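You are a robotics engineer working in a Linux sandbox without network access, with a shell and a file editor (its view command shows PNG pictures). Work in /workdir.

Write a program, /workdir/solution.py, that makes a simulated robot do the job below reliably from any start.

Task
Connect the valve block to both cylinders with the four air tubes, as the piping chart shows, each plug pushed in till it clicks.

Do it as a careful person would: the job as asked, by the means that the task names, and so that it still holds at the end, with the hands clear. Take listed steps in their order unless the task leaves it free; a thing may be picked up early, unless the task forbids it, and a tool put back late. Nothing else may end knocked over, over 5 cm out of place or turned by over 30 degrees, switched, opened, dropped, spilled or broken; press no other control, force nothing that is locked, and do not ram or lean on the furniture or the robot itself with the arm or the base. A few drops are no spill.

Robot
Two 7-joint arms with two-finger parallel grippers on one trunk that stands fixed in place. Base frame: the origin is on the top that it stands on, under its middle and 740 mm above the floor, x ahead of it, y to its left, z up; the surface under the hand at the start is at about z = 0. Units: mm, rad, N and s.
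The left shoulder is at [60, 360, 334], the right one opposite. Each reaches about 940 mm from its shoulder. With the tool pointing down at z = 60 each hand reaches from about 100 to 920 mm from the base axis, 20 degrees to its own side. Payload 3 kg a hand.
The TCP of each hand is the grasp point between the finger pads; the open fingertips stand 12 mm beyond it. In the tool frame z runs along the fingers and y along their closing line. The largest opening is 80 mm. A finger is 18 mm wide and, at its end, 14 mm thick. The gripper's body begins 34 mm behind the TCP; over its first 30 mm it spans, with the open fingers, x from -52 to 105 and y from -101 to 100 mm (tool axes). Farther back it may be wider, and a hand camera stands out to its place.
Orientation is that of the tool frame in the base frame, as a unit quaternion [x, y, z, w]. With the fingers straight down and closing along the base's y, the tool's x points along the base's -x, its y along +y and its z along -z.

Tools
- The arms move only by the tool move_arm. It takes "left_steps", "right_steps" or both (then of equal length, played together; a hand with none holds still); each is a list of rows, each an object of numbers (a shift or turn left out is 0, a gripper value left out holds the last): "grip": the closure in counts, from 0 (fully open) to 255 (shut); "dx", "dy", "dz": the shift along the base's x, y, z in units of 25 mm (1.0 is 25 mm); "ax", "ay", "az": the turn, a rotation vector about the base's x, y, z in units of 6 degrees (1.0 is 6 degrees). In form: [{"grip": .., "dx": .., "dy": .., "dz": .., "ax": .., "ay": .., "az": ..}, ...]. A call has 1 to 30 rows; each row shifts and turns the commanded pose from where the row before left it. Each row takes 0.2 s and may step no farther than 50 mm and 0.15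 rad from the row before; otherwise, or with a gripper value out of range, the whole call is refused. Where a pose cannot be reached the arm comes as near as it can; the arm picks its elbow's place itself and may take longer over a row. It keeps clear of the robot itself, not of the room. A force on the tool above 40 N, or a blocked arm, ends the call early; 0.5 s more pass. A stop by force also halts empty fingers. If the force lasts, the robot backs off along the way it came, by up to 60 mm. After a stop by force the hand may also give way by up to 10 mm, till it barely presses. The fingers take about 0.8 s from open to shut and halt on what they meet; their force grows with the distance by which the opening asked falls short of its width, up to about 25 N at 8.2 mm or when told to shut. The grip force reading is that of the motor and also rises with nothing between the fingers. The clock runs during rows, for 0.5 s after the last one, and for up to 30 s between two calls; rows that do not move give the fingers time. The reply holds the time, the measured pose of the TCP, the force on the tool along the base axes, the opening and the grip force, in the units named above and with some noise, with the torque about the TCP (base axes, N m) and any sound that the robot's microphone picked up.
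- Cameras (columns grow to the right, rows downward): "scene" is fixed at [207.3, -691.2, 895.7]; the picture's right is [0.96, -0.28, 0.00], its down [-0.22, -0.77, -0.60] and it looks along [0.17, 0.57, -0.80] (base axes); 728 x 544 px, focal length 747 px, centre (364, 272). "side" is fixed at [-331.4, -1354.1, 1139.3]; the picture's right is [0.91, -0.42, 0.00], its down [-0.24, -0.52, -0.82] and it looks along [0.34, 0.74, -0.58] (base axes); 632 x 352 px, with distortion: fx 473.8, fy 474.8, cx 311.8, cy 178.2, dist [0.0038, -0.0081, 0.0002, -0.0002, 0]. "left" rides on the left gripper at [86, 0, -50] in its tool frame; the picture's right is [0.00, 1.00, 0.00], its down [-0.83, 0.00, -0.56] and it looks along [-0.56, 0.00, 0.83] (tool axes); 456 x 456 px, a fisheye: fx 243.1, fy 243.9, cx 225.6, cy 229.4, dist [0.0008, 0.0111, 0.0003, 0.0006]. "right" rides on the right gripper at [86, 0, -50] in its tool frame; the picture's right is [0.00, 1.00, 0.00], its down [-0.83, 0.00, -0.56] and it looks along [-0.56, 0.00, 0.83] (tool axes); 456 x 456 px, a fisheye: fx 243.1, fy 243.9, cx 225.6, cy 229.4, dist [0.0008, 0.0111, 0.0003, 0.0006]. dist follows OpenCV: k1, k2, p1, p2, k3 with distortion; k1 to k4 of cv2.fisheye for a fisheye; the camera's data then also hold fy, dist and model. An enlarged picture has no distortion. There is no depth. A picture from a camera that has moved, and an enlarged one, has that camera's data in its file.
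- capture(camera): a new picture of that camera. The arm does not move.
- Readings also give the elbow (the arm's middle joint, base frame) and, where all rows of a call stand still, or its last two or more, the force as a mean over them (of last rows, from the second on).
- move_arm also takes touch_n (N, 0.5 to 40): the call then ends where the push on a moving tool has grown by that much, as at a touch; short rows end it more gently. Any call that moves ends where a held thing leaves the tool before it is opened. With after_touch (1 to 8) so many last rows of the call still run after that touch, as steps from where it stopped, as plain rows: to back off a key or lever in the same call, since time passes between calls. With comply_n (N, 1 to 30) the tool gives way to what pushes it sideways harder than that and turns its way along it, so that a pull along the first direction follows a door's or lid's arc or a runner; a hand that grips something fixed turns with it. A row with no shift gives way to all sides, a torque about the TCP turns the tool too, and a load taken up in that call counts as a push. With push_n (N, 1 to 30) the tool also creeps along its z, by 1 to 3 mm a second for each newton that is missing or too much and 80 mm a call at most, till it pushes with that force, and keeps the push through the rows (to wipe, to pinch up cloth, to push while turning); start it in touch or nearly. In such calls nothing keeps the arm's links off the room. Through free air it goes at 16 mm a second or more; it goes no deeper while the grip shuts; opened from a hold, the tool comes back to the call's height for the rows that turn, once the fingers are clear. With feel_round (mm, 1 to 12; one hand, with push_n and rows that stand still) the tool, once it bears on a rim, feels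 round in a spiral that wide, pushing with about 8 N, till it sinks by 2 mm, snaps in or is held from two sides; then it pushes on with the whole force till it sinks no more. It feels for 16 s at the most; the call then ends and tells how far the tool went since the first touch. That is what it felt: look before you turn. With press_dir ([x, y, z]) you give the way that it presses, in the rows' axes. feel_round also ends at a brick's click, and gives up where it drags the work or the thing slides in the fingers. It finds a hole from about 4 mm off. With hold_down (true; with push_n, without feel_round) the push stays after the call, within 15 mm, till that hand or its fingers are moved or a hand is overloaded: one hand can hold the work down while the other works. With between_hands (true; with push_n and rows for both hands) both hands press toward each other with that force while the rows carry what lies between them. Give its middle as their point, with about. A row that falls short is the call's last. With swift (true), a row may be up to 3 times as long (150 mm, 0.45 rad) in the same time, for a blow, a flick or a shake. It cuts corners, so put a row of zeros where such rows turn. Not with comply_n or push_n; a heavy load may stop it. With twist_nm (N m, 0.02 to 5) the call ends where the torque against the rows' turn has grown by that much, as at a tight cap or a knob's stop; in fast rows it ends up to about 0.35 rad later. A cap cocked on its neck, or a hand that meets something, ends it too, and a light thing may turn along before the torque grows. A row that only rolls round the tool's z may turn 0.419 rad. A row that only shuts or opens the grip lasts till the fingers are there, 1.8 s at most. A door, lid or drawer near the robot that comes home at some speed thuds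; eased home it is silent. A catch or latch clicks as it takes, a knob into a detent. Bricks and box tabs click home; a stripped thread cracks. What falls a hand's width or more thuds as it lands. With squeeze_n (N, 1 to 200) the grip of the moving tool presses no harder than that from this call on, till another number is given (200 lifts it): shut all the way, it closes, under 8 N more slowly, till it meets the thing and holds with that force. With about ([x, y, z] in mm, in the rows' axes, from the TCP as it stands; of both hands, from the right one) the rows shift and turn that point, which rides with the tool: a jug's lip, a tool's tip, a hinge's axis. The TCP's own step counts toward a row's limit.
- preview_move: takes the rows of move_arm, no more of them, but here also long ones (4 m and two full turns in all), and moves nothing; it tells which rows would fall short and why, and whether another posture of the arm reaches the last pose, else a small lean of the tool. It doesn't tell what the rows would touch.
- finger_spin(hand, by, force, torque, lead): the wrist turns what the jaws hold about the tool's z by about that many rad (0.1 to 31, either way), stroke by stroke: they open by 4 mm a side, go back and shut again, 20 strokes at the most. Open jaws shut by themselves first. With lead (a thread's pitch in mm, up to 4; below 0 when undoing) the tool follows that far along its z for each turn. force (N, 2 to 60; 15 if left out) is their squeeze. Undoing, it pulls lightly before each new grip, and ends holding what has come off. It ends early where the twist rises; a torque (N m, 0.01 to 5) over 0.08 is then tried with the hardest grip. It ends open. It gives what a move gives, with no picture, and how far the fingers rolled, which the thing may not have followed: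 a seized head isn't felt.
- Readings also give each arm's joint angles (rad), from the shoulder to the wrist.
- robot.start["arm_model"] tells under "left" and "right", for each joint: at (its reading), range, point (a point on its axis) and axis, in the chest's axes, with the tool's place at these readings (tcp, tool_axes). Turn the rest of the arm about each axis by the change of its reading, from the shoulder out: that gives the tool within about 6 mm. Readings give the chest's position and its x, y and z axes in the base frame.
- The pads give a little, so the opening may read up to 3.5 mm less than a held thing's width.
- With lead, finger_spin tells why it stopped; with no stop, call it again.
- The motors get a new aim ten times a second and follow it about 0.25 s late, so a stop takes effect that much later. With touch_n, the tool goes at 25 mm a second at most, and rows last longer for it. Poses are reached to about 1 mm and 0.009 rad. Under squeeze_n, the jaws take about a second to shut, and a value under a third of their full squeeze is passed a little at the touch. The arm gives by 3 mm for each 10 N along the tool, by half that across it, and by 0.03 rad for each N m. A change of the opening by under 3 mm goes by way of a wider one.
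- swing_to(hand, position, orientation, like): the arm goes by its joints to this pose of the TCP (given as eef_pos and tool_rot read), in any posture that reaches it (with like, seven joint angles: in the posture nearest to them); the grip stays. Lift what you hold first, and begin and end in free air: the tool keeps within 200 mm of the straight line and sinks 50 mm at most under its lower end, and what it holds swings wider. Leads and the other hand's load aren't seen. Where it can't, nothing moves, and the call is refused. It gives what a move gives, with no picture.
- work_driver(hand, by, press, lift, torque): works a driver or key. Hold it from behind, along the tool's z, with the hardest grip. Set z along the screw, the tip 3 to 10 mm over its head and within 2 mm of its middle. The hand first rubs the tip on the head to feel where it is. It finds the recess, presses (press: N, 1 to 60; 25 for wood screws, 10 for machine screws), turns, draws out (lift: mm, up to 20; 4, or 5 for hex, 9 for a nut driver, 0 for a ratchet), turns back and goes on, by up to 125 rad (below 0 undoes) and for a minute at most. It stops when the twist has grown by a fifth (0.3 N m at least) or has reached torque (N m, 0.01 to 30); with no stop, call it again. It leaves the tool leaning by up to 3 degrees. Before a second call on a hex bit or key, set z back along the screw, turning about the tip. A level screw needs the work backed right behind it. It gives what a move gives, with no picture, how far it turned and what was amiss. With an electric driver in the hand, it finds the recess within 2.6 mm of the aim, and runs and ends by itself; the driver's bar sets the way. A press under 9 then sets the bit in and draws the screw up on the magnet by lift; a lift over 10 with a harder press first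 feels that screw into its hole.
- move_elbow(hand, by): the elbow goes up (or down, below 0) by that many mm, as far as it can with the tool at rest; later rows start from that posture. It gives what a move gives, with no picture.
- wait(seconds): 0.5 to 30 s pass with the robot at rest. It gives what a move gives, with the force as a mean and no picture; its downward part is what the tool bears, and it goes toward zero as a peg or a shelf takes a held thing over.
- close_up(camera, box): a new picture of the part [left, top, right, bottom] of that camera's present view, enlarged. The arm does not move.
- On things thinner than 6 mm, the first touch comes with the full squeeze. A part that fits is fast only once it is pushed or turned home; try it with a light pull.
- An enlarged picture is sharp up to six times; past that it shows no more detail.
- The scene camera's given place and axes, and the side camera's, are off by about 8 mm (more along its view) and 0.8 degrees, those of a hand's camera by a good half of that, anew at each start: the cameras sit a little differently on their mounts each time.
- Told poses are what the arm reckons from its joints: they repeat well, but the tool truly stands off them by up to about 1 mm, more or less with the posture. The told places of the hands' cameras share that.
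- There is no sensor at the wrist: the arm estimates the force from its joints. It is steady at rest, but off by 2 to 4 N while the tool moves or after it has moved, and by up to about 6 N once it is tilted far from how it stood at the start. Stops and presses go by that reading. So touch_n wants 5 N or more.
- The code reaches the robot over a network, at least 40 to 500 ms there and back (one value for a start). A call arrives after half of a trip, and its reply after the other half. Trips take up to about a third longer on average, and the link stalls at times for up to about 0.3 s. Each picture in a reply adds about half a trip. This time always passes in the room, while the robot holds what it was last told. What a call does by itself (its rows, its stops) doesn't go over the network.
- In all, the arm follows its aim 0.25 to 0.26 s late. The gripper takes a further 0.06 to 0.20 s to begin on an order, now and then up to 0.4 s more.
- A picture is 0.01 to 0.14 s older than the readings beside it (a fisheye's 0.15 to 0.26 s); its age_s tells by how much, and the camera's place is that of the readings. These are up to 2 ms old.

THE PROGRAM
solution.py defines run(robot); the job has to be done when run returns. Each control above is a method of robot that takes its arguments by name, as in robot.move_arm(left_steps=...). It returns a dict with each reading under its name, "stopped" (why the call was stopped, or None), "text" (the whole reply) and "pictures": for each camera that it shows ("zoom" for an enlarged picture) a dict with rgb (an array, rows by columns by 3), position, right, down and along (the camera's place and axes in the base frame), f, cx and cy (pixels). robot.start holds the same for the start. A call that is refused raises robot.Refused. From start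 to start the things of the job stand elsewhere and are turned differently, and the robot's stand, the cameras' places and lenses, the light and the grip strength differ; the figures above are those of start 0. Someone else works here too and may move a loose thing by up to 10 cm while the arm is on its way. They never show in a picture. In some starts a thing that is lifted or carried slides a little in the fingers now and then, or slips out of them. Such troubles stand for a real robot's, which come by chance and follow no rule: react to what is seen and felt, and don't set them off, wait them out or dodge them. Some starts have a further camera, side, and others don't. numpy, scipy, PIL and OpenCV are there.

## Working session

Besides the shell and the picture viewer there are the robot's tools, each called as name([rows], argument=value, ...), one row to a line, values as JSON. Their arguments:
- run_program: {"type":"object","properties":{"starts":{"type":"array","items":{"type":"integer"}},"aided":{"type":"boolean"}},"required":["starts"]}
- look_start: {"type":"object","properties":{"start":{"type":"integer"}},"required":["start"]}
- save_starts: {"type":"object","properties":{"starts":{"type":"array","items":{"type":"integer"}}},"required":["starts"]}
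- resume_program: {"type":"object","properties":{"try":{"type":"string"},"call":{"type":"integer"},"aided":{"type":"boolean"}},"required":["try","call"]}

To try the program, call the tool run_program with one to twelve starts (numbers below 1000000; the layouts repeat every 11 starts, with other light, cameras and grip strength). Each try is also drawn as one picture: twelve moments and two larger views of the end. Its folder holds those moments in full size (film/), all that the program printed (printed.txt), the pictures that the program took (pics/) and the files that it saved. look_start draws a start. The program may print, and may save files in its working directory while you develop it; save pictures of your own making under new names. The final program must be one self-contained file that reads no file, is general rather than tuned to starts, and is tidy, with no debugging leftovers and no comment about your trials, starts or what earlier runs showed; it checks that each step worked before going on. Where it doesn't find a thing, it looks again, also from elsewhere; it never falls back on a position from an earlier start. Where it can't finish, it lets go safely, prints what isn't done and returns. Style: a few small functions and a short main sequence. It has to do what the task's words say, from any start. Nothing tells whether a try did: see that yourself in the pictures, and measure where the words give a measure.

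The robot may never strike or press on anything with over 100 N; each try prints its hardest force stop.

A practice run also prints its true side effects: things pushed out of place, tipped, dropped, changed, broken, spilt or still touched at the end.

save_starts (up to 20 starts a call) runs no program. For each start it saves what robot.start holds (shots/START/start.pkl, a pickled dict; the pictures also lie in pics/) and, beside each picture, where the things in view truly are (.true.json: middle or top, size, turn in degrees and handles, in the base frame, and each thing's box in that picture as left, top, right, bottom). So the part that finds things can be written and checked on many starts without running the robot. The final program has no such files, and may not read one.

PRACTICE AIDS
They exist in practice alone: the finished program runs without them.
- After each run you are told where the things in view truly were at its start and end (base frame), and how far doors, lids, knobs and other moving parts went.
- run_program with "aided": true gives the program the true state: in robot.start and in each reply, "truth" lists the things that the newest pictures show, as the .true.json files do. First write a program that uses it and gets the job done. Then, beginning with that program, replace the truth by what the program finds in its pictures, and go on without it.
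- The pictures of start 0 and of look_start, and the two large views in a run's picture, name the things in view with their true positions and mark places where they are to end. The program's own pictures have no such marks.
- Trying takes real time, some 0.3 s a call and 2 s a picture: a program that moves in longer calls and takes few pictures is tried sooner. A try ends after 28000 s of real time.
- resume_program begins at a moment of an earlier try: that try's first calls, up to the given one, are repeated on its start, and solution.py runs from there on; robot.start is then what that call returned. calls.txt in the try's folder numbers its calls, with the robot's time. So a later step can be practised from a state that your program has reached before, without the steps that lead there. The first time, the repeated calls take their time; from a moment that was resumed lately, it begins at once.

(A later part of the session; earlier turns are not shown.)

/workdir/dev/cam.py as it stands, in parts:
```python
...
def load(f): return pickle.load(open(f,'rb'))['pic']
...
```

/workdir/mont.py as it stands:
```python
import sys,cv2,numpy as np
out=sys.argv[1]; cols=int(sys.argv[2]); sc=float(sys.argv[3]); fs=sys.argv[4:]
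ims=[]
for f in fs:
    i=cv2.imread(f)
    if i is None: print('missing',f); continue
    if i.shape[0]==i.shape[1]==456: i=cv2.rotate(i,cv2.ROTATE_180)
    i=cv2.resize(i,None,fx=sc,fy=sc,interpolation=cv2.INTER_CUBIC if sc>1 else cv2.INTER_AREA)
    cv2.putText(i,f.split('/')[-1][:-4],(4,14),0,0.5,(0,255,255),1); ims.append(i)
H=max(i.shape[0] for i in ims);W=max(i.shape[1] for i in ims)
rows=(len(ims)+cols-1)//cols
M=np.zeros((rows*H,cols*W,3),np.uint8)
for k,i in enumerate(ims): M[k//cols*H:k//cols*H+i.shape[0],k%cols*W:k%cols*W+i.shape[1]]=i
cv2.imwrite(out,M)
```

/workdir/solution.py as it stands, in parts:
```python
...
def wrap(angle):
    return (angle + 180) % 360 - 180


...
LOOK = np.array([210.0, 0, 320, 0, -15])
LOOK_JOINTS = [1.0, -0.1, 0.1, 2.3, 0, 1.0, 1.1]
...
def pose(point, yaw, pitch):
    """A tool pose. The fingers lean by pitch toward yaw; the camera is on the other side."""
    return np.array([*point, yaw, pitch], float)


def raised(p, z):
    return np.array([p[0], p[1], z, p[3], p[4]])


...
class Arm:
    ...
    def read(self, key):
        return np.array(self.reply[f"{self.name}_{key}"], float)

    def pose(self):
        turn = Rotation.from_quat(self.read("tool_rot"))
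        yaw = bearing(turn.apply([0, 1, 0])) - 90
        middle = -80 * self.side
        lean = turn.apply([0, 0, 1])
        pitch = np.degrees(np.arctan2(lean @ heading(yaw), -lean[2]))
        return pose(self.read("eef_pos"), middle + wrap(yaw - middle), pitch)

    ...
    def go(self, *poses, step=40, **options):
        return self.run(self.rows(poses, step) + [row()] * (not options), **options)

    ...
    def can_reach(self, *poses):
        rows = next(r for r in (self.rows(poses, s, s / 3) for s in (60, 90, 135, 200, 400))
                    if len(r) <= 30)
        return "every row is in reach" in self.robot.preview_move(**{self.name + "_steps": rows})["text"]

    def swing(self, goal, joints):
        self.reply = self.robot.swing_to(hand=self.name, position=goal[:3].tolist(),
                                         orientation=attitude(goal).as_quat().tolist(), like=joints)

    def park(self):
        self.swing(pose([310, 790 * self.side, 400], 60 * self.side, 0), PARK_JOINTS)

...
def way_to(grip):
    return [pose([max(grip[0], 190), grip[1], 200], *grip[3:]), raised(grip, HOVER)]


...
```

View /workdir/v/a.png

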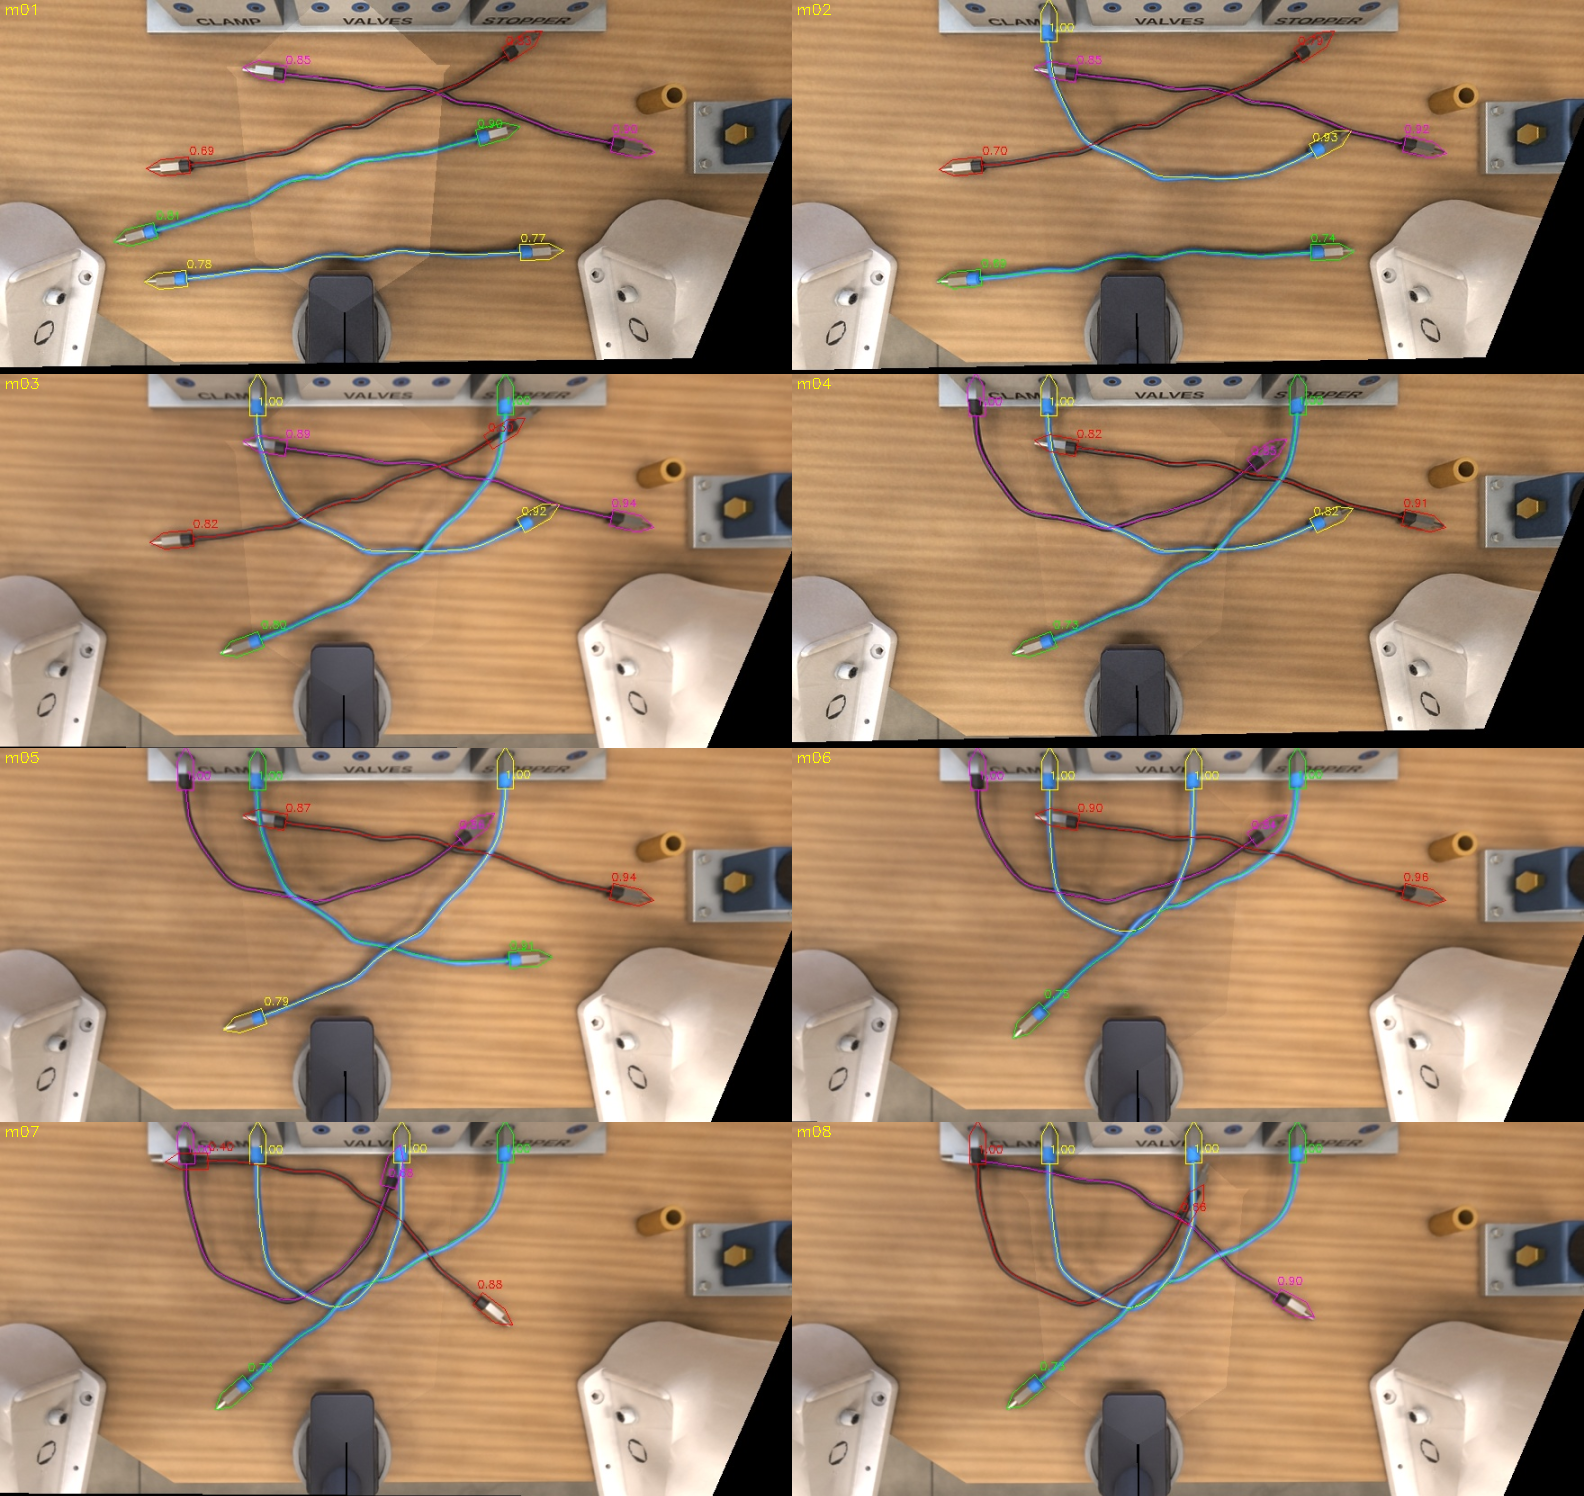

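View /workdir/start0/pics/000_side.png

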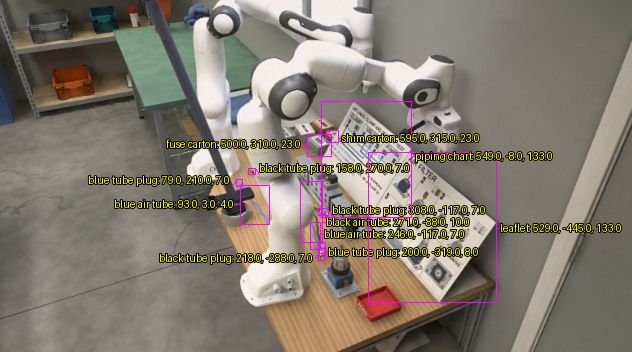

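```bash
cd /workdir; ls runs/012_start3 runs/013_start4 | head -80; ls shots 2>/dev/null | head -20; cat dev/t_reach.py; cat dev/fk.py
```

```text
runs/012_start3:
calls.txt
film
film.png
l_c0.pkl
l_c0.png
l_c1.pkl
l_c1.png
l_c2.pkl
l_c2.png
l_c3.pkl
l_c3.png
l_f.pkl
l_f.png
l_top.pkl
l_top.png
l_truth.pkl
l_z0.pkl
l_z0.png
l_z1.pkl
l_z1.png
l_z2.pkl
l_z2.png
pics
printed.txt
r_c0.pkl
r_c0.png
r_c1.pkl
r_c1.png
r_c2.pkl
r_c2.png
r_c3.pkl
r_c3.png
r_f.pkl
r_f.png
r_top.pkl
r_top.png
r_truth.pkl
r_z0.pkl
r_z0.png
r_z1.pkl
r_z1.png
r_z2.pkl
r_z2.png
solution.py

runs/013_start4:
calls.txt
film
film.png
pics
printed.txt
reach.pkl
solution.py
0
1
10
11
12
13
14
15
16
17
18
19
2
3
4
5
6
7
8
9
import pickle,glob,collections,re
import numpy as np
R={}
for f in glob.glob('runs/013_start*/reach.pkl'): R.update(pickle.load(open(f,'rb')))
pickle.dump(R,open('dev/reach.pkl','wb'))
def code(t):
    if 'every row is in reach' in t: return '.'
    if "robot's body" in t: return 'B'
    if 'other arm' in t: return 'O'
    if 'joint' in t: return 'J'
    return '?'
print(collections.Counter(code(t) for n,t in R.values()))
for c in 'BOJ?':
    ex=[(k,v) for k,v in R.items() if code(v[1])==c]
    if ex: print(ex[len(ex)//2])
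yaws=list(range(-270,91,30))
for pit in (0,20):
  for grp in (yaws[:7],yaws[7:]):
    print('pit',pit,' '.join(('yaw %d'%y).ljust(20) for y in grp))
    for x in range(300,19,-40):
        print('%5d'%x,' '.join(''.join(code(R[yaw,pit,x,y][1]) for y in range(360,-401,-40)) for yaw in grp))
import numpy as np, pickle
from scipy.spatial.transform import Rotation as Rot
def fk(m,q):
    p=np.array(m['tcp'],float); R=Rot.from_matrix(np.array(m['tool_axes']).T)
    for i in range(6,-1,-1):
        T=Rot.from_rotvec(np.array(m['axis'][i])*(q[i]-m['at'][i])); o=np.array(m['point'][i])
        p=o+T.apply(p-o); R=T*R
    return p+[0,0,334],R
```

```bash
cd /workdir; python mont.py v/a.png 3 1.1 shots/{0,1,3}/pics/000_left.png runs/012_start{1,3,7}/l_top.png; python dev/t_reach.py | cut -c1-170
```

```text
Counter({'.': 1351, 'B': 1025, 'J': 925, 'O': 856, '?': 3})
((-210, 0, 20, 80), (20, "left hand would fall short: row 17, 18, 19, 20 (row 17: the arm would meet the robot's body; short by 42.0 mm and 0.0 rad; no clear posture reac
((-210, 0, 220, -280), (19, 'left hand would fall short: row 16, 17, 18, 19 (row 16: the arm would meet the other arm; short by 40.0 mm and 0.0 rad; no clear posture reac
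((90, 20, 180, 240), (12, 'left hand would fall short: row 9, 10, 11, 12 (row 9: joint 2, 4 at its end (1 is at the shoulder); short by 30.0 mm and 0.0 rad; another postu
((-210, 20, 300, -360), (20, 'left hand would fall short: row 17, 18, 19, 20 (row 17: the arm is stretched; short by 9.0 mm and 0.0 rad; no clear posture reaches the last
pit 0 yaw -270             yaw -240             yaw -210             yaw -180             yaw -150             yaw -120             yaw -90             
  300 BBBBBB............OO BBBBBB............OO JJJJJJ............OO JJJ..B............OO JJJ...............OO JJJ...............OO JJJ...............OO
  260 BBBBBBB..........OOO BBBBBB...........OOO JJJJJJ...........OOO JJJJJ............OOO JJJJ.............OOO JJJJ.............OOO JJJJJ............OOO
  220 BBBBBBJ.........OOOO BBBBBBJ........BOOOO JJJJJJJ.........OOOO JJJJJJJ.........OOOO JJJJJ...........OOOO JJJJJ...........OOOO JJJJJJ..........OOOO
  180 BBBBBBB........OOOOO BBBBBBB.......BOOOOO JJJJJJ........BOOOOO JJJJJJ.........OOOOO JJJJJJ.........OOOOO JJJJJJ.........OOOOO JJJJJJ.........OOOOO
  140 BBBBBBBJ......BOOOOO BBBBBBBJ......BOOOOO JJJJJJJJ......BOOOOO JJJJJJJJ......BOOOOO JJJJJJJB.......OOOOO JJJJJJJB.......OOOOO JJJJJJJB.......OOOOO
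  100 BBBBBBBJBBB..BOOOOOO BBBBBBBJBB....BOOOOO JJJJJJJJ......OOOOOO JJJJJJJJ.....BOOOOOO JJJJJJJB......BOOOOO JJJJJJJB.BBB...OOOOO JJJJJJJJBBB....OOOOO
   60 BBBBBBBBBBBB.BOOOOOO BBBBBBBBBBBB..BOOOOO JJJJJJJBBBBB..BOOOOO JJJJJJJBBBBB.BOOOOOO JJJJJJJBBBBBB.BOOOOO JJJJJJJBBBBB...OOOOO JJJJJJJBBBBB...OOOOO
   20 BBBBBBBBBBBBBBOOOOOO BBBBBBBBBBBBBBOOOOOO JJJJJJJBBBBBB.BOOOOO JJJJJJJBBBBBB.OOOOOO JJJJJJJBBBBBB.OOOOOO JJJJJJJBBBBBBBBOOOOO JJJJJJJBBBBBBB.OOOOO
pit 0 yaw -60              yaw -30              yaw 0                yaw 30               yaw 60               yaw 90              
  300 JJJ..B............OO JJJ...............OO JJJ..B............OO JJJ..............OOO JJJ..B.........OOOOO JJJ.........BBBBBBBB
  260 JJJJJ............OOO JJJJJ............OOO JJJJJ............OOO JJJJJ............OOO JJJJJ..........OOOOO JJJJ........BBBBBBBB
  220 JJJJJJ.........BOOOO JJJJJJ..........OOOO JJJJJJ..........OOOO JJJJJJ.........BOOOO JJJJJJ.........OOOOO JJJJJJ...BB.BBBBBBBB
  180 JJJJBJ.........OOOOO JJJJJJ........BOOOOO JJJJJJ.........OOOOO JJJJJJ........BOOOOO JJJJJJ........BOOOOO JJJJJJ....BBBBBBBBBB
  140 JBJJBJJB......BOOOOO JJJJJJJB......BOOOOO JJJJJJJB.B....BOOOOO JJJJJJJB......BOOOOO JJJJJJJBBBBB..OOOBOO JJJJJJJBBBBBBBBBBBBB
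  100 BJJBJJJJBB.....OOOOO JJJJJJJJ..BB..OOOOOO JJJJJJJBBBB..BOOOOOO JJJJJJJJB.BBB.BOOOOO JJJJJJJBBBBBBBBOOOOO JJJJJJJJBBBBBBBBBBBB
   60 JJJJJJJBBBBBB.BOOOOO JJJJJJJBBBBB..BOOOOO JJJJJJJJBBBBBBOOOOOO JJJJJJJBBBBBBBBOOOOO JJJJJJJBBBBBBBBOOOOO JJJJJJJBBBBBBBBBBBBB
   20 JJJJJJJBBBBBBB.OOOOO JJJJJJJBBBBBBBBOOOOO JJJJJJJBBBBBBBOOOOOO JJJJJJJBBBBBBBBOOOOO JJJJJJJBBBBBBBBBOOOO JJJJJJJJBBBBBBBBBBBB
pit 20 yaw -270             yaw -240             yaw -210             yaw -180             yaw -150             yaw -120             yaw -90             
  300 BB..............OOOO .................OOO ..................?? ...................? .................... JJJJJJ.............. JJJJJJJ.............
  260 BBB............OOOOO BBB.............OOOO BB...............OOO J.................OO BB................OO JJJJJJ.............O JJJJJJJ...........BO
  220 BBBB..........OOOOOO BBBB...........OOOOO BBBB............OOOO JJJ..............OOO JJJJ..............OO JJJJJJ............OO JJJJJJJ.........BOOO
  180 BBBBB........OOOOOOO BBBBB.........OOOOOO BBBB..........BBOOOO JJJJJ...........OOOO JJJJJJ...........OOO JJJJJJJ..........OOO JJJJJJJJ........BOOO
  140 BBBBBB..BB..OOOOOOOO BBBBB........OOOOOOO BBBBJ.........OOOOOO JJJJJJ........BOOOOO JJJJJJJ.........OOOO JJJJJJJJ........OOOO JJJJJJJJ.BB.....BOOO
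  100 BBBBBB.BBBB.OOOOOOOO BBBBB..BB....OOOOOOO BBBBJ........BOOOOOO JJJJJJ........BOOOOO JJJJJJJ........OOOOO JJJJJJJJ..BB...BOOOO JJJJJJJJBBBB...BBOOO
   60 BBBBBBBBBBB..OOOOOOO BBBBB.BBBBB..OOOOOOO BJJJJJBBBB...BOOOOOO JJJJJJJ.BBB..BOOOOOO JJJJJJJJBBBBB.BBOOOO JJJJJJJJBBBBB..BBOOO JJJJJJJJBBBJB..BBBOO
   20 BBBBBBBBBBBB.OOOOOOO BBBBB.BBBBB..OOOOOOO JJJJJJBBBBB..BOOOOOO JJJJJJJBBBBBBBOOOOOO JJJJJJJJBBBBB.BOOOOO JJJJJJJJBBBBBBBBBBOO JJJJJJJJBBBBBB.BBBBO
pit 20 yaw -60              yaw -30              yaw 0                yaw 30               yaw 60               yaw 90              
  300 JJJJJJBB...........O BBBBBBJB.........OOO BBBBBBB.........OOOO JJJJJ..........OOOOO JJJ..........OOOOOOO JB......BBBBBBBBBBBB
  260 JJJJJJBB.........OOO BBBBBBJB........OOOO BBBBBBB........OOOOO JJJJJ.........OOOOOO JJJJ.........OOOOOOO JJJ.....BBBBBBBBBBBB
  220 JJJJJJBB.......BOOOO BBBBBBJ........BOOOO BBBBBBB........OOOOO JJJJJJ........OOOOOO JJJJJ.......BOOOOOOO JJJJ...BBBBBBBBBBBBB
  180 JJJJJJBB.......BOOOO BBBBBBJ.......BOOOOO BBBBBBB.......BOOOOO JJJJJJB..BBB.OOOOOOO JJJJJ...BBBBBOOOOOOO JJJJ..BBBBBBBBBBBBBB
  140 JJJJJJBBJB.....BOOOO BBBBBBJJ..JB..BOOOOO BBBBBBBBBBBBB.BOOOOO JJJJJJ.BBBBBBBOOOOOO JJJJJ..BBBBBBOOOOOOO JJJJJ.BBBBBBBBBBBBBB
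  100 JJJJJJBBBB.BB..BOOOO BBBBBBJJBBBBB.BOOOOO BBBBBBB.BBBBBBOOOOOO JJJJJJBBBBBBBBOOOOOO JJJJJ.BBBBBBBOOOOOOO JJJJJBBBBBBBBBBBBBBB
   60 JJJJJJBBBBBBBB.BBOOO BBBBBBJJBBBBBBBOOOOO BBBBBBBBBBBBBBOOOOOO JJJJJJ.BBBBBBBOOOOOO JJJJJBBBBBBBBOOOOOOO JJJJJBBBBBBBBBBBBBBB
   20 JJJJJJBBBBBBBBBBBBOO BBBBBBJJBBBBBBBOOOOO BBBBBBBBBBBBBBBOOOOO JJJJJJBBBBBBBBBOOOOO JJJJJ.BBBBBBBOOOOOOO JJJJJBBBBBBBBBBBBBBB
```

View /workdir/v/a.png

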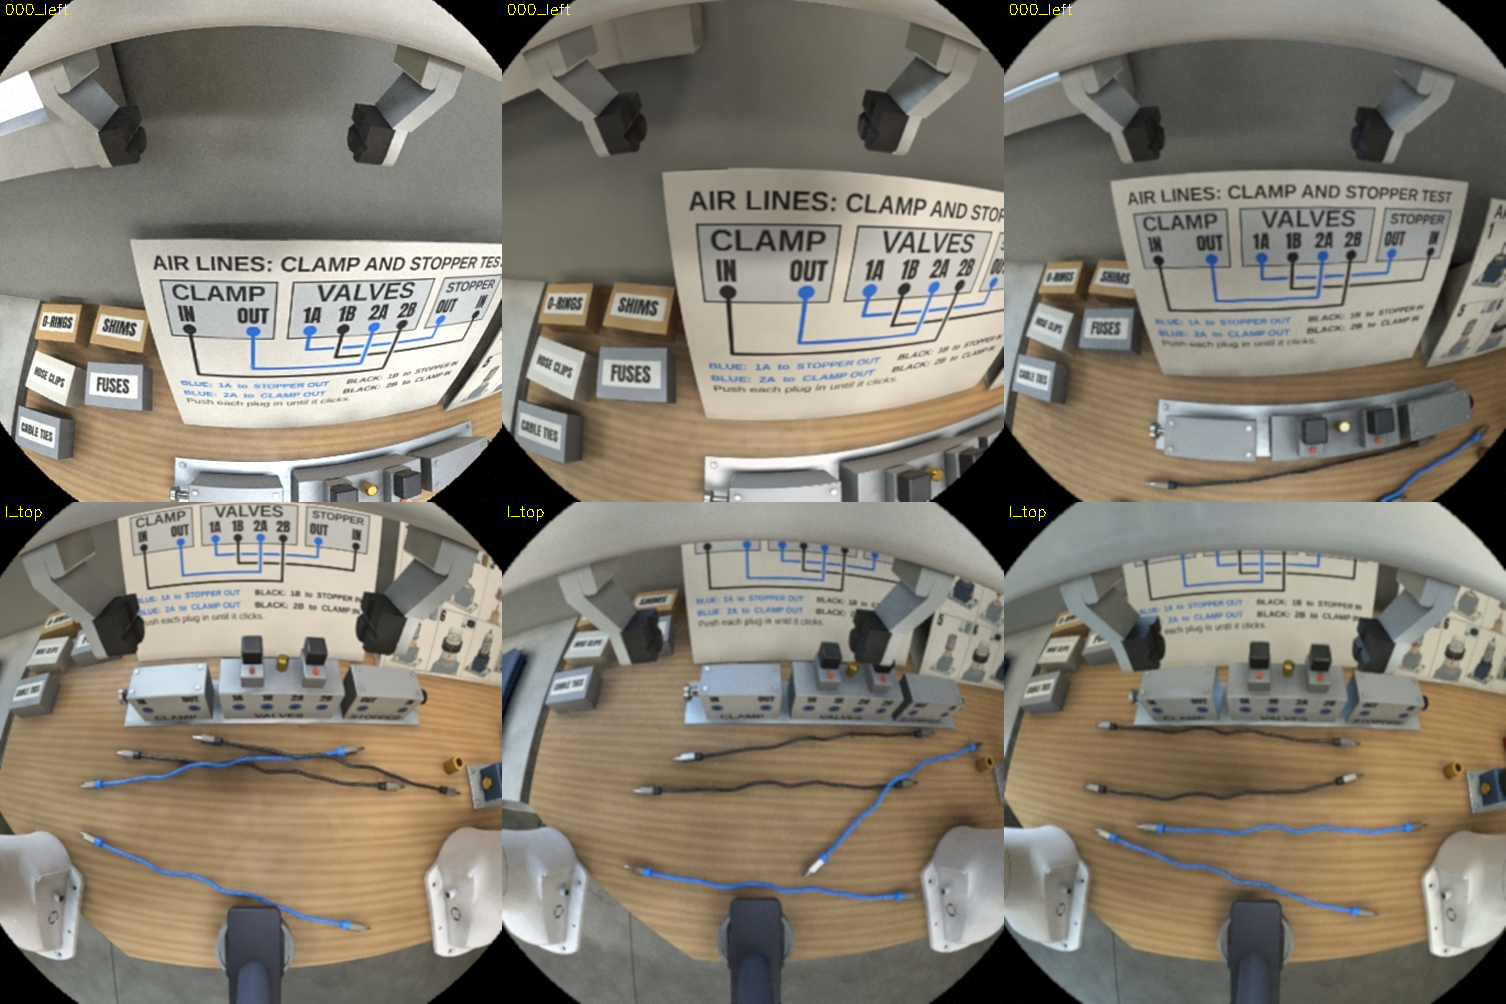

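```bash
cd /workdir; grep -h -B3 -A2 "blocked\|body" runs/015_start4/log.txt | cut -c1-260 | head -40; grep -n "blocked" runs/015_start4/calls.txt | head -3; head -5 runs/015_start4/calls.txt | cut -c1-300; cat dev/base.py | head -90; ls runs/015_start4 | grep -v "^[amgp][0-9]"
```

```text
 977.5      take False op 14.1 z 15.5
 985.8 #21 right cpu 148 blu0 CLAMP OUT (177,-316,-106;0.9) | blu1 2A (118,203,80;1.0) | bla2 2B (71,116,91;0.6) | bla3 (147,-148,-91;0.9) (153,212,86;0.5)
 985.8    PLUG_IN bla2 46 right [ 71.3 129.2  15.7  91.9  20. ] -> CLAMP IN
 996.2        heard None stop stopped in row 18 (right hand): the arm was blocked (arm near the robot's body); the commanded pose is now the [108.7 129.1 153.   91.3  19.9] {}
 997.2      aim [ 0.2  0.5  0.  -0.9  0. ]
 999.3        heard None stop stopped in row 4 (right hand): the arm was blocked (arm near the robot's body); the commanded pose is now the  [ 82.9 129.3  94.2  91.3  19.6] {}
 999.3      lower failed [ 82.9 129.3  94.2  91.3  19.6] [ 71.5 129.7  15.7  90.9  20. ]
 999.3      take False op 22.1 z 94.2
--
1146.9      take False op 14.1 z 16.3
1154.1 #25 right cpu 179 blu0 CLAMP OUT (177,-316,-105;0.9) | blu1 2A (118,204,81;1.0) | bla2 2B (69,122,94;0.6) | bla3 (153,226,84;0.5) (149,-139,-92;0.9)
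1154.1    PLUG_IN bla2 46 right [ 68.3 135.2  15.7  94.8  20. ] -> CLAMP IN
1165.4        heard None stop stopped in row 18 (right hand): the arm was blocked (arm near the robot's body); the commanded pose is now the [ 99.9 135.1 147.7  94.4  19.9] {}
1166.4      aim [-0.8 -1.6  0.   0.9  0. ]
1168.1        heard None stop stopped in row 4 (right hand): the arm was blocked (arm near the robot's body); the commanded pose is now the  [ 81.  134.1 101.5  95.1  19.6] {}
1168.1      lower failed [ 81.  134.1 101.5  95.1  19.6] [ 67.4 133.6  15.7  95.8  20. ]
1168.1      take False op 22.1 z 101.5
1175.9 #26 right cpu 183 blu0 CLAMP OUT (177,-316,-106;0.9) | blu1 2A (118,203,80;1.0) | bla2 2B (68,121,93;0.6) | bla3 (149,-139,-92;0.9) (155,224,88;0.5)
1175.9    PLUG_IN bla2 46 right [ 68.2 134.6  15.7  93.1  20. ] -> CLAMP IN
1185.9        heard None stop stopped in row 18 (right hand): the arm was blocked (arm near the robot's body); the commanded pose is now the [101.5 133.7 150.3  93.2  19.9] {}
1186.7      aim [-0.8 -0.6  0.   2.8  0. ]
1188.4        heard None stop stopped in row 4 (right hand): the arm was blocked (arm near the robot's body); the commanded pose is now the  [ 82.4 134.  105.2  94.8  19.5] {}
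1188.4      lower failed [ 82.4 134.  105.2  94.8  19.5] [ 67.4 134.   15.7  95.9  20. ]
1188.4      take False op 22.1 z 105.2
1196.2 #27 right cpu 188 blu0 CLAMP OUT (177,-316,-106;0.9) | blu1 2A (118,203,80;1.0) | bla2 2B (69,121,94;0.6) | bla3 (149,-139,-93;0.9) (155,224,87;0.5)
1196.2    PLUG_IN bla2 46 right [ 68.3 134.6  15.7  94.6  20. ] -> CLAMP IN
1207.1        heard None stop stopped in row 17 (right hand): the arm was blocked (arm near the robot's body); the commanded pose is now the [117.6 135.2 157.2  94.6  19.8] {}
1207.9      aim [-0.9  0.1  0.   0.7  0. ]
1210.0        heard None stop stopped in row 4 (right hand): the arm was blocked (arm near the robot's body); the commanded pose is now the  [ 84.9 134.8  99.7  95.   19.5] {}
1210.0      lower failed [ 84.9 134.8  99.7  95.   19.5] [ 67.4 134.7  15.7  95.3  20. ]
1210.0      take False op 22.1 z 99.7
--
1260.0 #29 right cpu 204 blu0 CLAMP OUT (177,-316,-106;0.9) | blu1 2A (117,204,80;0.9) | bla2 2B (69,122,94;0.6) | bla3 (149,-139,-93;0.9) (156,225,91;0.5)
1260.0    PLUG_IN bla2 46 right [ 68.1 135.4  15.7  94.9  20. ] -> CLAMP IN
1273.8      aim [-0.6 -1.3  0.   0.5  0. ]
1277.9        heard None stop stopped in row 9 (right hand): the arm was blocked (arm near the robot's body); the commanded pose is now the  [ 67.2 134.2  39.8  95.3  20. ] {'touch_n': 7}
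1278.7        heard None stop stopped in row 1 (right hand): the arm was blocked (arm near the robot's body); the commanded pose is now the  [ 67.1 134.1  39.7  95.3  20. ] {'touch_n': 8}
1278.7      lower failed [ 67.1 134.1  39.7  95.3  20. ] [ 67.5 134.1  15.7  95.4  20. ]
1278.7      take False op 22.1 z 39.7
1287.1 #30 right cpu 210 blu0 CLAMP OUT (177,-316,-105;0.9) | blu1 2A (118,203,80;1.0) | bla2 2B (69,122,94;0.6) | bla3 (149,-139,-93;0.9) (154,225,86;0.5)
1 1.2 s move_arm
2 2.5 s move_arm
3 4.9 s swing_to
4 6.9 s swing_to
5 7.9 s move_arm
import time, pickle, math
import numpy as np, cv2
from scipy.spatial.transform import Rotation as Rot
np.set_printoptions(precision=2, suppress=True, linewidth=160)
class X:
    def __init__(s, robot):
        s.r=robot; s.last=robot.start; s.n=0
        s.cmd={h:s.pose(h) for h in ('left','right')}
    def pose(s,h):
        return np.array(s.last[h+'_eef_pos'],float), Rot.from_quat(s.last[h+'_tool_rot'])
    def rows(s,h,p,R,step=45,ang=0.14,grip=None):
        p0,R0=s.pose(h)
        d=np.array(p,float)-p0; w=(R*R0.inv()).as_rotvec()
        n=max(1,int(np.ceil(max(np.linalg.norm(d)/step,np.linalg.norm(w)/ang))))
        d=d/n/25; w=w/n/np.radians(6)
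        row=dict(dx=d[0],dy=d[1],dz=d[2],ax=w[0],ay=w[1],az=w[2])
        row={k:float(v) for k,v in row.items()}
        if grip is not None: row['grip']=grip
        return [dict(row) for _ in range(n)]
    def move(s,h,rows,**kw):
        t=time.time()
        for i in range(0,len(rows),30):
            s.last=s.r.move_arm(**{h+'_steps':rows[i:i+30]},**kw)
            if s.last['stopped']: break
        L=s.last
        print(h,'t',L['time_s'],'p',L[h+'_eef_pos'],'F',L[h+'_ft_force'],'op',L[h+'_opening'],'stop',L['stopped'],'pics',list(L.get('pictures',{})),'real %.1f'%(time.time()-t))
        return L
    def go(s,h,p,R,step=45,ang=0.14,grip=None,**kw):
        return s.move(h,s.rows(h,p,R,step,ang,grip),**kw)
    def cap(s,c,name=None,box=None):
        t=time.time()
        r=s.r.capture(camera=c) if box is None else s.r.close_up(camera=c,box=box)
        pic=r['pictures']['zoom' if box is not None else c]
        if name:
            pickle.dump(dict(pic=pic,state={k:v for k,v in r.items() if k!='pictures'},last={k:v for k,v in s.last.items() if k!='pictures'}),open(name+'.pkl','wb'))
            cv2.imwrite(name+'.png',pic['rgb'][...,::-1])
        print('cap',c,name,pic['rgb'].shape,'real %.1f'%(time.time()-t))
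        return pic
DOWN=Rot.from_quat([0,1,0,0])
def ori(yaw=0,pitch=0,roll=0):
    return Rot.from_euler('z',yaw,degrees=True)*Rot.from_euler('x',roll,degrees=True)*Rot.from_euler('y',-pitch,degrees=True)*DOWN
def zoom(x,h,P,half,name):
    p,R=x.pose(h)
    pic=dict(x.r.start['pictures'][h]) if h in x.r.start.get('pictures',{}) else dict(f=243.1,fy=243.9,cx=225.6,cy=229.4,dist=[0.0008,0.0111,0.0003,0.0006],model='fisheye')
    pic['position']=p+R.apply([86,0,-50])
    pic['right']=R.apply([0,1,0]);pic['down']=R.apply([-0.83,0,-0.56]);pic['along']=R.apply([-0.56,0,0.83])
    u,v=project(pic,P)
    u=np.clip(u,half,455-half);v=np.clip(v,half,455-half)
    return x.cap(h,name,[int(u-half),int(v-half),int(u+half),int(v+half)])
def plugs(x,col=''):
    for t in x.last['truth']:
        if col+' tube plug' in t['name']: print('   ',t['name'],t['centre'],t['yaw'],t['tilt'])
def unit(yaw): return np.array([np.cos(np.radians(yaw)),np.sin(np.radians(yaw)),0])
def cnt(op): return int(round(255*(1-op/80)))
def find(x,col,near):
    T=x.last['truth']
    p=min((t for t in T if t['name']==col+' tube plug'),key=lambda t:np.linalg.norm(np.array(t['centre'][:2])-near))
    c=np.array(p['centre'])
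    return c
def top(x,h,name,y=0):
    x.go(h,[215,y,290],ori(0,-34)); return x.cap(h,name)
def park(x,h):
    s=1 if h=='left' else -1
    x.last=x.r.swing_to(hand=h,position=[200,s*720,400],orientation=list(ori(s*60).as_quat()))
    print('park',x.last['time_s'],x.last[h+'_joint angles'],x.last['stopped'])
def hub(x,h):
    x.last=x.r.swing_to(hand=h,position=[230,0,250],orientation=list(ori(0,20).as_quat()),like=[0.9,-0.1,0.3,2.7,-0.1,0.6,1.3])
    print('hub',x.last['time_s'],x.last[h+'_joint angles'],x.last['stopped'])
def grasp(x,h,g,yaw,pit,op=30,dz=1.0):
    x.go(h,[g[0],g[1],90],ori(yaw,pit),grip=cnt(op))
    x.go(h,[g[0],g[1],26],ori(yaw,pit))
    x.go(h,[g[0],g[1],8],ori(yaw,pit),step=3,touch_n=6)
    x.move(h,[dict(dz=dz/25)])
    x.move(h,[dict(grip=255)])
def insert(x,h,port,yaw,pit):
    d=unit(yaw); P=np.array(port)+[0,0,8.5]
    x.go(h,P-d*60+[0,0,15],ori(yaw,pit),step=25)
    x.go(h,P-d*38,ori(yaw,pit),step=15)
    x.cap(h,'pre%d'%int(x.last['time_s']),[188,290,264,366])
    L=x.go(h,P-d*5,ori(yaw,pit),step=2,touch_n=22); print(L.get('heard'))
    L=x.move(h,[dict(dx=-d[0]*2/25,dy=-d[1]*2/25)]*6,touch_n=30)
calls.txt
film
film.png
log.txt
pics
printed.txt
solution.py
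```

```bash
cd /workdir; python - <<'EOF'
import pickle,numpy as np
s=pickle.load(open('shots/0/start.pkl','rb'))
print(s.keys())
import pprint
pprint.pprint(s['arm_model'],width=200,compact=True)
EOF
cat dev/e9.py; cat dev/e11.py
```

```text
dict_keys(['stopped', 'text', 'time_s', 'left_eef_pos', 'left_tool_rot', 'left_ft_force', 'left_torque', 'left_opening', 'left_grip_force', 'left_joint angles', 'left_elbow', 'right_eef_pos', 'right_tool_rot', 'right_ft_force', 'right_torque', 'right_opening', 'right_grip_force', 'right_joint angles', 'right_elbow', 'chest position', 'chest axes', 'pictures', 'arm_model'])
{'left': {'at': [0.40736, 0.02164, 0.06842, 1.897, -0.00105, 1.22505, 0.47578],
          'axis': [[0.0, 0.0, -1.0], [0.3961, 0.9182, 0.0], [-0.0198, 0.0085, -0.9998], [0.458, 0.8889, -0.0015], [-0.8355, 0.431, 0.3408], [0.4583, 0.8888, -0.0005], [0.002, -0.0005, 1.0]],
          'point': [[60.0, 360.0, 0.0], [60.0, 360.0, 0.0], [66.3, 357.3, 316.0], [139.6, 319.5, 314.2], [485.5, 141.2, 260.9], [485.5, 141.2, 260.9], [563.5, 100.9, 153.7]],
          'range': [[-2.86234, 2.86234], [-1.72788, 1.72788], [-2.86234, 2.86234], [0.10472, 3.03687], [-2.86234, 2.86234], [-0.57596, 3.12414], [-3.64774, 2.07694]],
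          'slides': [False, False, False, False, False, False, False],
          'tcp': [563.3, 101.0, 53.7],
          'tool_axes': [[-1.0, 0.0003, 0.002], [0.0003, 1.0, 0.0005], [-0.002, 0.0005, -1.0]]},
 'right': {'at': [-0.05585, -0.25744, 0.00977, 2.22687, 0.00367, 1.17164, -0.04765],
           'axis': [[0.0, 0.0, 1.0], [0.0558, 0.9984, 0.0], [-0.2542, 0.0142, 0.967], [0.0464, 0.9989, -0.0025], [0.9206, -0.0437, -0.3881], [0.0478, 0.9989, 0.0008], [0.0007, 0.0008, -1.0]],
           'point': [[60.0, -360.0, 0.0], [60.0, -360.0, 0.0], [-20.3, -355.5, 305.6], [59.4, -359.2, 326.6], [444.9, -377.2, 253.6], [444.9, -377.2, 253.6], [532.8, -381.3, 146.7]],
           'range': [[-2.86234, 2.86234], [-1.72788, 1.72788], [-2.86234, 2.86234], [0.10472, 3.03687], [-2.86234, 2.86234], [-0.57596, 3.12414], [-3.64774, 2.07694]],
           'slides': [False, False, False, False, False, False, False],
           'tcp': [532.9, -381.3, 46.7],
           'tool_axes': [[-1.0, 0.0002, -0.0007], [0.0002, 1.0, 0.0008], [0.0007, 0.0008, -1.0]]}}
PARKQ=[-1.05,-0.2,0,2.1,0,1.24,0]
def park(x,h):
    s=1 if h=='left' else -1
    x.last=x.r.swing_to(hand=h,position=[310,s*790,400],orientation=list(ori(s*60).as_quat()),like=PARKQ)
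    print('park',x.last['time_s'],x.last[h+'_joint angles'],x.last['stopped'])
def hub(x,h):
    x.last=x.r.swing_to(hand=h,position=[210,0,320],orientation=list(ori(0,-15).as_quat()),like=[1.0,-0.1,0.1,2.3,0,1.0,1.1])
    print('hub',x.last['time_s'],x.last[h+'_joint angles'],x.last['stopped'])
def run(robot):
    x=X(robot)
    for h in ('right','left'):
        p,R=x.pose(h); x.go(h,[p[0]-60,p[1],420],R)
    park(x,'right')
    for h in ('left','right'):
        hub(x,h); k=h[0]
        x.cap(h,k+'_top')
        for i,b in enumerate([[25,75,225,275],[127,75,327,275],[226,75,426,275]]): x.cap(h,k+'_z%d'%i,b)
        pickle.dump(x.r.capture(camera='scene')['truth'],open(k+'_truth.pkl','wb'))
        s=1 if h=='left' else -1
        for i,(p,yaw,pit) in enumerate([([230,-70,190],0,0),([250,20,130],-35,0),([250,-70,110],0,20),([250,-120,130],35,0)]):
            x.go(h,p,ori(yaw,pit)); x.move(h,[{}]); x.cap(h,k+'_c%d'%i)
        x.cap(h,k+'_f',[128,260,328,400])
        x.go(h,[230,-70,200],ori(0,0))
        x.go(h,[210,0,320],ori(0,-15))
        if h=='left': park(x,h)
import pickle
np.set_printoptions(precision=1,suppress=True,linewidth=160)
def tr(a,tag,col):
    T=a.robot.capture(camera='scene')
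    cv2.imwrite(tag+'.png',T['pictures']['scene']['rgb'][...,::-1])
    print(tag,a.pose(),'op',a.read('opening'),'F',a.read('ft_force'),a.reply['stopped'],[[int(v) for v in t['centre']] for t in T['truth'] if t['name']==col+' tube plug'])
def look(a):
    a.go(raised(a.pose(),200)); a.go(LOOK); a.run([row()])
    views=[View(a.picture(b),a.mount) for b in ([25,75,225,275],[127,75,327,275],[226,75,426,275])]
    table=Map(views,6,(-60,-500),(350,380))
    tubes=sum((find_tubes(table,a.block,c,[]) for c in CHART),[])
    look.n+=1
    cv2.imwrite('map%d.png'%look.n,draw_map(views,table,tubes))
    return tubes
look.n=0
def down(a,g,op):
    a.go(pose([210,0,220],0,0),raised(g,150)); a.grip(op); a.go(raised(g,30))
    s=a.go(raised(g,4),step=3,touch_n=6); print('touch',a.pose(),s)
    a.run([row([0,0,1])])
def run(robot):
    L,R=Arm(robot,'left'),Arm(robot,'right')
    for a in (R,L):
        p=a.pose(); a.go(pose([p[0]-60,p[1],420],0,0))
    R.park(); L.swing(LOOK,LOOK_JOINTS); L.run([row()])
    ps=[L.picture()]; b=find_block(View(ps[0]))
    for p in ([230,-70,190,0,0],[250,20,130,-35,0],[250,-70,110,0,20],[250,-120,130,35,0]):
        L.go(np.array(p,float)); L.run([row()]); ps.append(L.picture())
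    L.block,L.mount=calibrate(ps,b)
    tubes=look(L)
    t=[t for t in tubes if t.colour=='blue' and 130<t.points[:,0].mean()<180][0]
    P=t.points if t.points[0,1]>t.points[-1,1] else t.points[::-1]
    i=len(P)//2; g=pose(P[i],bearing(P[i+3]-P[i-3]),0)
    down(L,g,16); L.grip(0); tr(L,'a0','blue'); cv2.imwrite('h0.png',L.picture([158,260,298,400])['rgb'][...,::-1])
    for z in (60,120,180):
        L.go(raised(g,z),step=20); tr(L,'a%d'%z,'blue')
    g2=g+[-15,30,0,0,0]
    L.go(raised(g2,180),raised(g2,16),step=20); tr(L,'a1','blue'); L.grip(20); tr(L,'a2','blue')
    tubes=look(L)
    g=pose([304,-100,0],-180,-38)
    print(L.can_reach(pose([210,0,220],0,0),raised(g,150),raised(g,15),raised(g,15)-[100,0,0,0,0]))
    down(L,g,60); tr(L,'s0','black')
    L.go(L.pose()-[55,0,0,0,0],step=10,touch_n=15); tr(L,'s1','black')
    tubes=look(L)
    t=[t for t in tubes if t.colour=='blue' and 110<t.points[:,0].mean()<180][0]
    P=t.points if t.points[0,1]>t.points[-1,1] else t.points[::-1]
    i=len(P)-14; g=pose(P[i],bearing(P[i+3]-P[i-3]),20)
    down(L,g,16); L.grip(0); tr(L,'b0','blue'); cv2.imwrite('h1.png',L.picture([158,260,298,400])['rgb'][...,::-1])
    L.go(raised(g,60),step=20); tr(L,'b1','blue')
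    g2=g+[20,100,0,20,0]
    L.go(raised(g2,60),raised(g2,18),step=20); tr(L,'b2','blue'); L.grip(20); tr(L,'b3','blue')
    look(L)
```

```bash
cd /workdir; cat > build.sh <<'EOF'
#!/bin/bash
# build.sh [final|dev|lite|exp FILE]
cd /workdir
cat src/*.py > solution.py
if [ "$1" = exp ]; then cat dev/dbg.py $2 >> solution.py
elif [ "$1" != final ]; then echo "INHAND=$([ "$1" = lite ] && echo False || echo True)" >> solution.py; cat dev/dbg.py dev/wrap.py >> solution.py; fi
python -m py_compile solution.py
EOF
cat > dev/e12.py <<'EOF'
import time
np.set_printoptions(precision=2,suppress=True,linewidth=200)
_f=open('log.txt','a')
def log(*a): print(*a,file=_f,flush=True)
def st(a,tag,s): log('  ',tag,a.pose().round(0),a.read('joint angles'),a.read('elbow').round(0),s and s[:110])
def run(robot):
    t0=time.time()
    L,R=Arm(robot,'left'),Arm(robot,'right')
    y0=robot.start['left_eef_pos'][1]
    for a in (R,L):
        p=a.pose(); a.go(pose([p[0]-60,p[1],420],0,0))
    R.park(); L.park()
    for a in (R,L):
        s=-a.side
        a.swing(LOOK,LOOK_JOINTS); st(a,'look',None)
        for y in (-336,-236,-264,-200,156):
            log('port',a.name,y,[ (p,a.can_reach(pose([220,y*0.6,200],0,p),pose([277,y,115],0,p),pose([277,y,54],0,p),pose([312,y,54],0,p))) for p in (0,5,10,15,20)])
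        log('flip',[ (yw,a.can_reach(pose([220,0,200],s*yw,-38),pose([300,0,16],s*yw,-38),pose([200,0,16],s*yw,-38))) for yw in (150,180,210)])
        for like in (None,[1.3,0.4,-0.7,2.3,0.3,1.0,0],[0.3,0.4,0.7,2.3,-0.3,1.0,0]):
          log(a.name,'like',like)
          for g in ([148,145,85,20],[70,130,92,20],[112,159,75,20],[20,210,95,20]):
            g=pose([g[0],s*g[1],34],s*g[2],g[3])
            w=way_to(g)
            a.swing(LOOK,LOOK_JOINTS)
            try:
                if like: a.swing(w[0],like); st(a,'swung',None)
            except robot.Refused as e: log('refused',str(e)[:100])
            log(g,a.can_reach(*w,g))
            r=a.go(*w) or a.go(raised(g,70)); 
            if not r: r=a.go(g,step=4,touch_n=7)
            st(a,'low',r)
            a.go(*way_to(a.pose())[::-1],LOOK)
        a.park()
    log('real',time.time()-t0,a.reply['time_s'])
EOF
./build.sh exp dev/e12.py
```

```text
(no output)
```

run_program(starts=[3], aided=true)

```text
start 3: the program ran to its end; ended at 354 s after 216 calls; force stops 0; side effects: none; picture: runs/016_start3/film.png
truly, at the start (base frame, mm): blue air tube middle [64.0, -32.0, 4.0]; blue tube plug middle [86.0, 174.0, 7.0], turned -94.0 degrees; blue tube plug middle [34.0, -237.0, 7.0], turned -76.0 degrees; black air tube middle [215.0, -41.0, 4.0]; black tube plug middle [207.0, 166.0, 7.0], turned -67.0 degrees; black tube plug middle [214.0, -248.0, 7.0], turned -79.0 degrees; blue air tube middle [214.0, -251.0, 8.0]; blue tube plug middle [98.0, -84.0, 7.0], turned 134.0 degrees; blue tube plug middle [282.0, -444.0, 7.0], turned 28.0 degrees; black air tube middle [288.0, -102.0, 6.0]; black tube plug middle [260.0, 104.0, 7.0], turned -174.0 degrees; black tube plug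 middle [304.0, -308.0, 7.0], turned 3.0 degrees; piping chart middle [545.0, -95.0, 133.0], turned -88.0 degrees; filter bowl middle [200.0, -550.0, 111.0], turned -90.0 degrees; baffle nut middle [200.0, -550.0, 106.0], turned -90.0 degrees; leaflet middle [529.0, -545.0, 133.0], turned -90.0 degrees
truly, at the end (base frame, mm): blue air tube middle [64.0, -32.0, 4.0]; blue tube plug middle [86.0, 174.0, 7.0], turned -94.0 degrees; blue tube plug middle [34.0, -237.0, 7.0], turned -76.0 degrees; black air tube middle [215.0, -41.0, 4.0]; black tube plug middle [207.0, 166.0, 7.0], turned -67.0 degrees; black tube plug middle [214.0, -248.0, 7.0], turned -79.0 degrees; blue air tube middle [214.0, -251.0, 8.0]; blue tube plug middle [98.0, -84.0, 7.0], turned 134.0 degrees; blue tube plug middle [282.0, -444.0, 7.0], turned 28.0 degrees; black air tube middle [288.0, -102.0, 6.0]; black tube plug middle [260.0, 104.0, 7.0], turned -174.0 degrees; black tube plug middle [304.0, -308.0, 7.0], turned 3.0 degrees; filter bowl middle [200.0, -550.0, 111.0], turned -90.0 degrees; baffle nut middle [200.0, -550.0, 106.0], turned -90.0 degrees; bowl guard middle [200.0, -550.0, 97.0], turned -90.0 degrees; scrap tray middle [260.0, -685.0, 13.0], turned -90.0 degrees
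```

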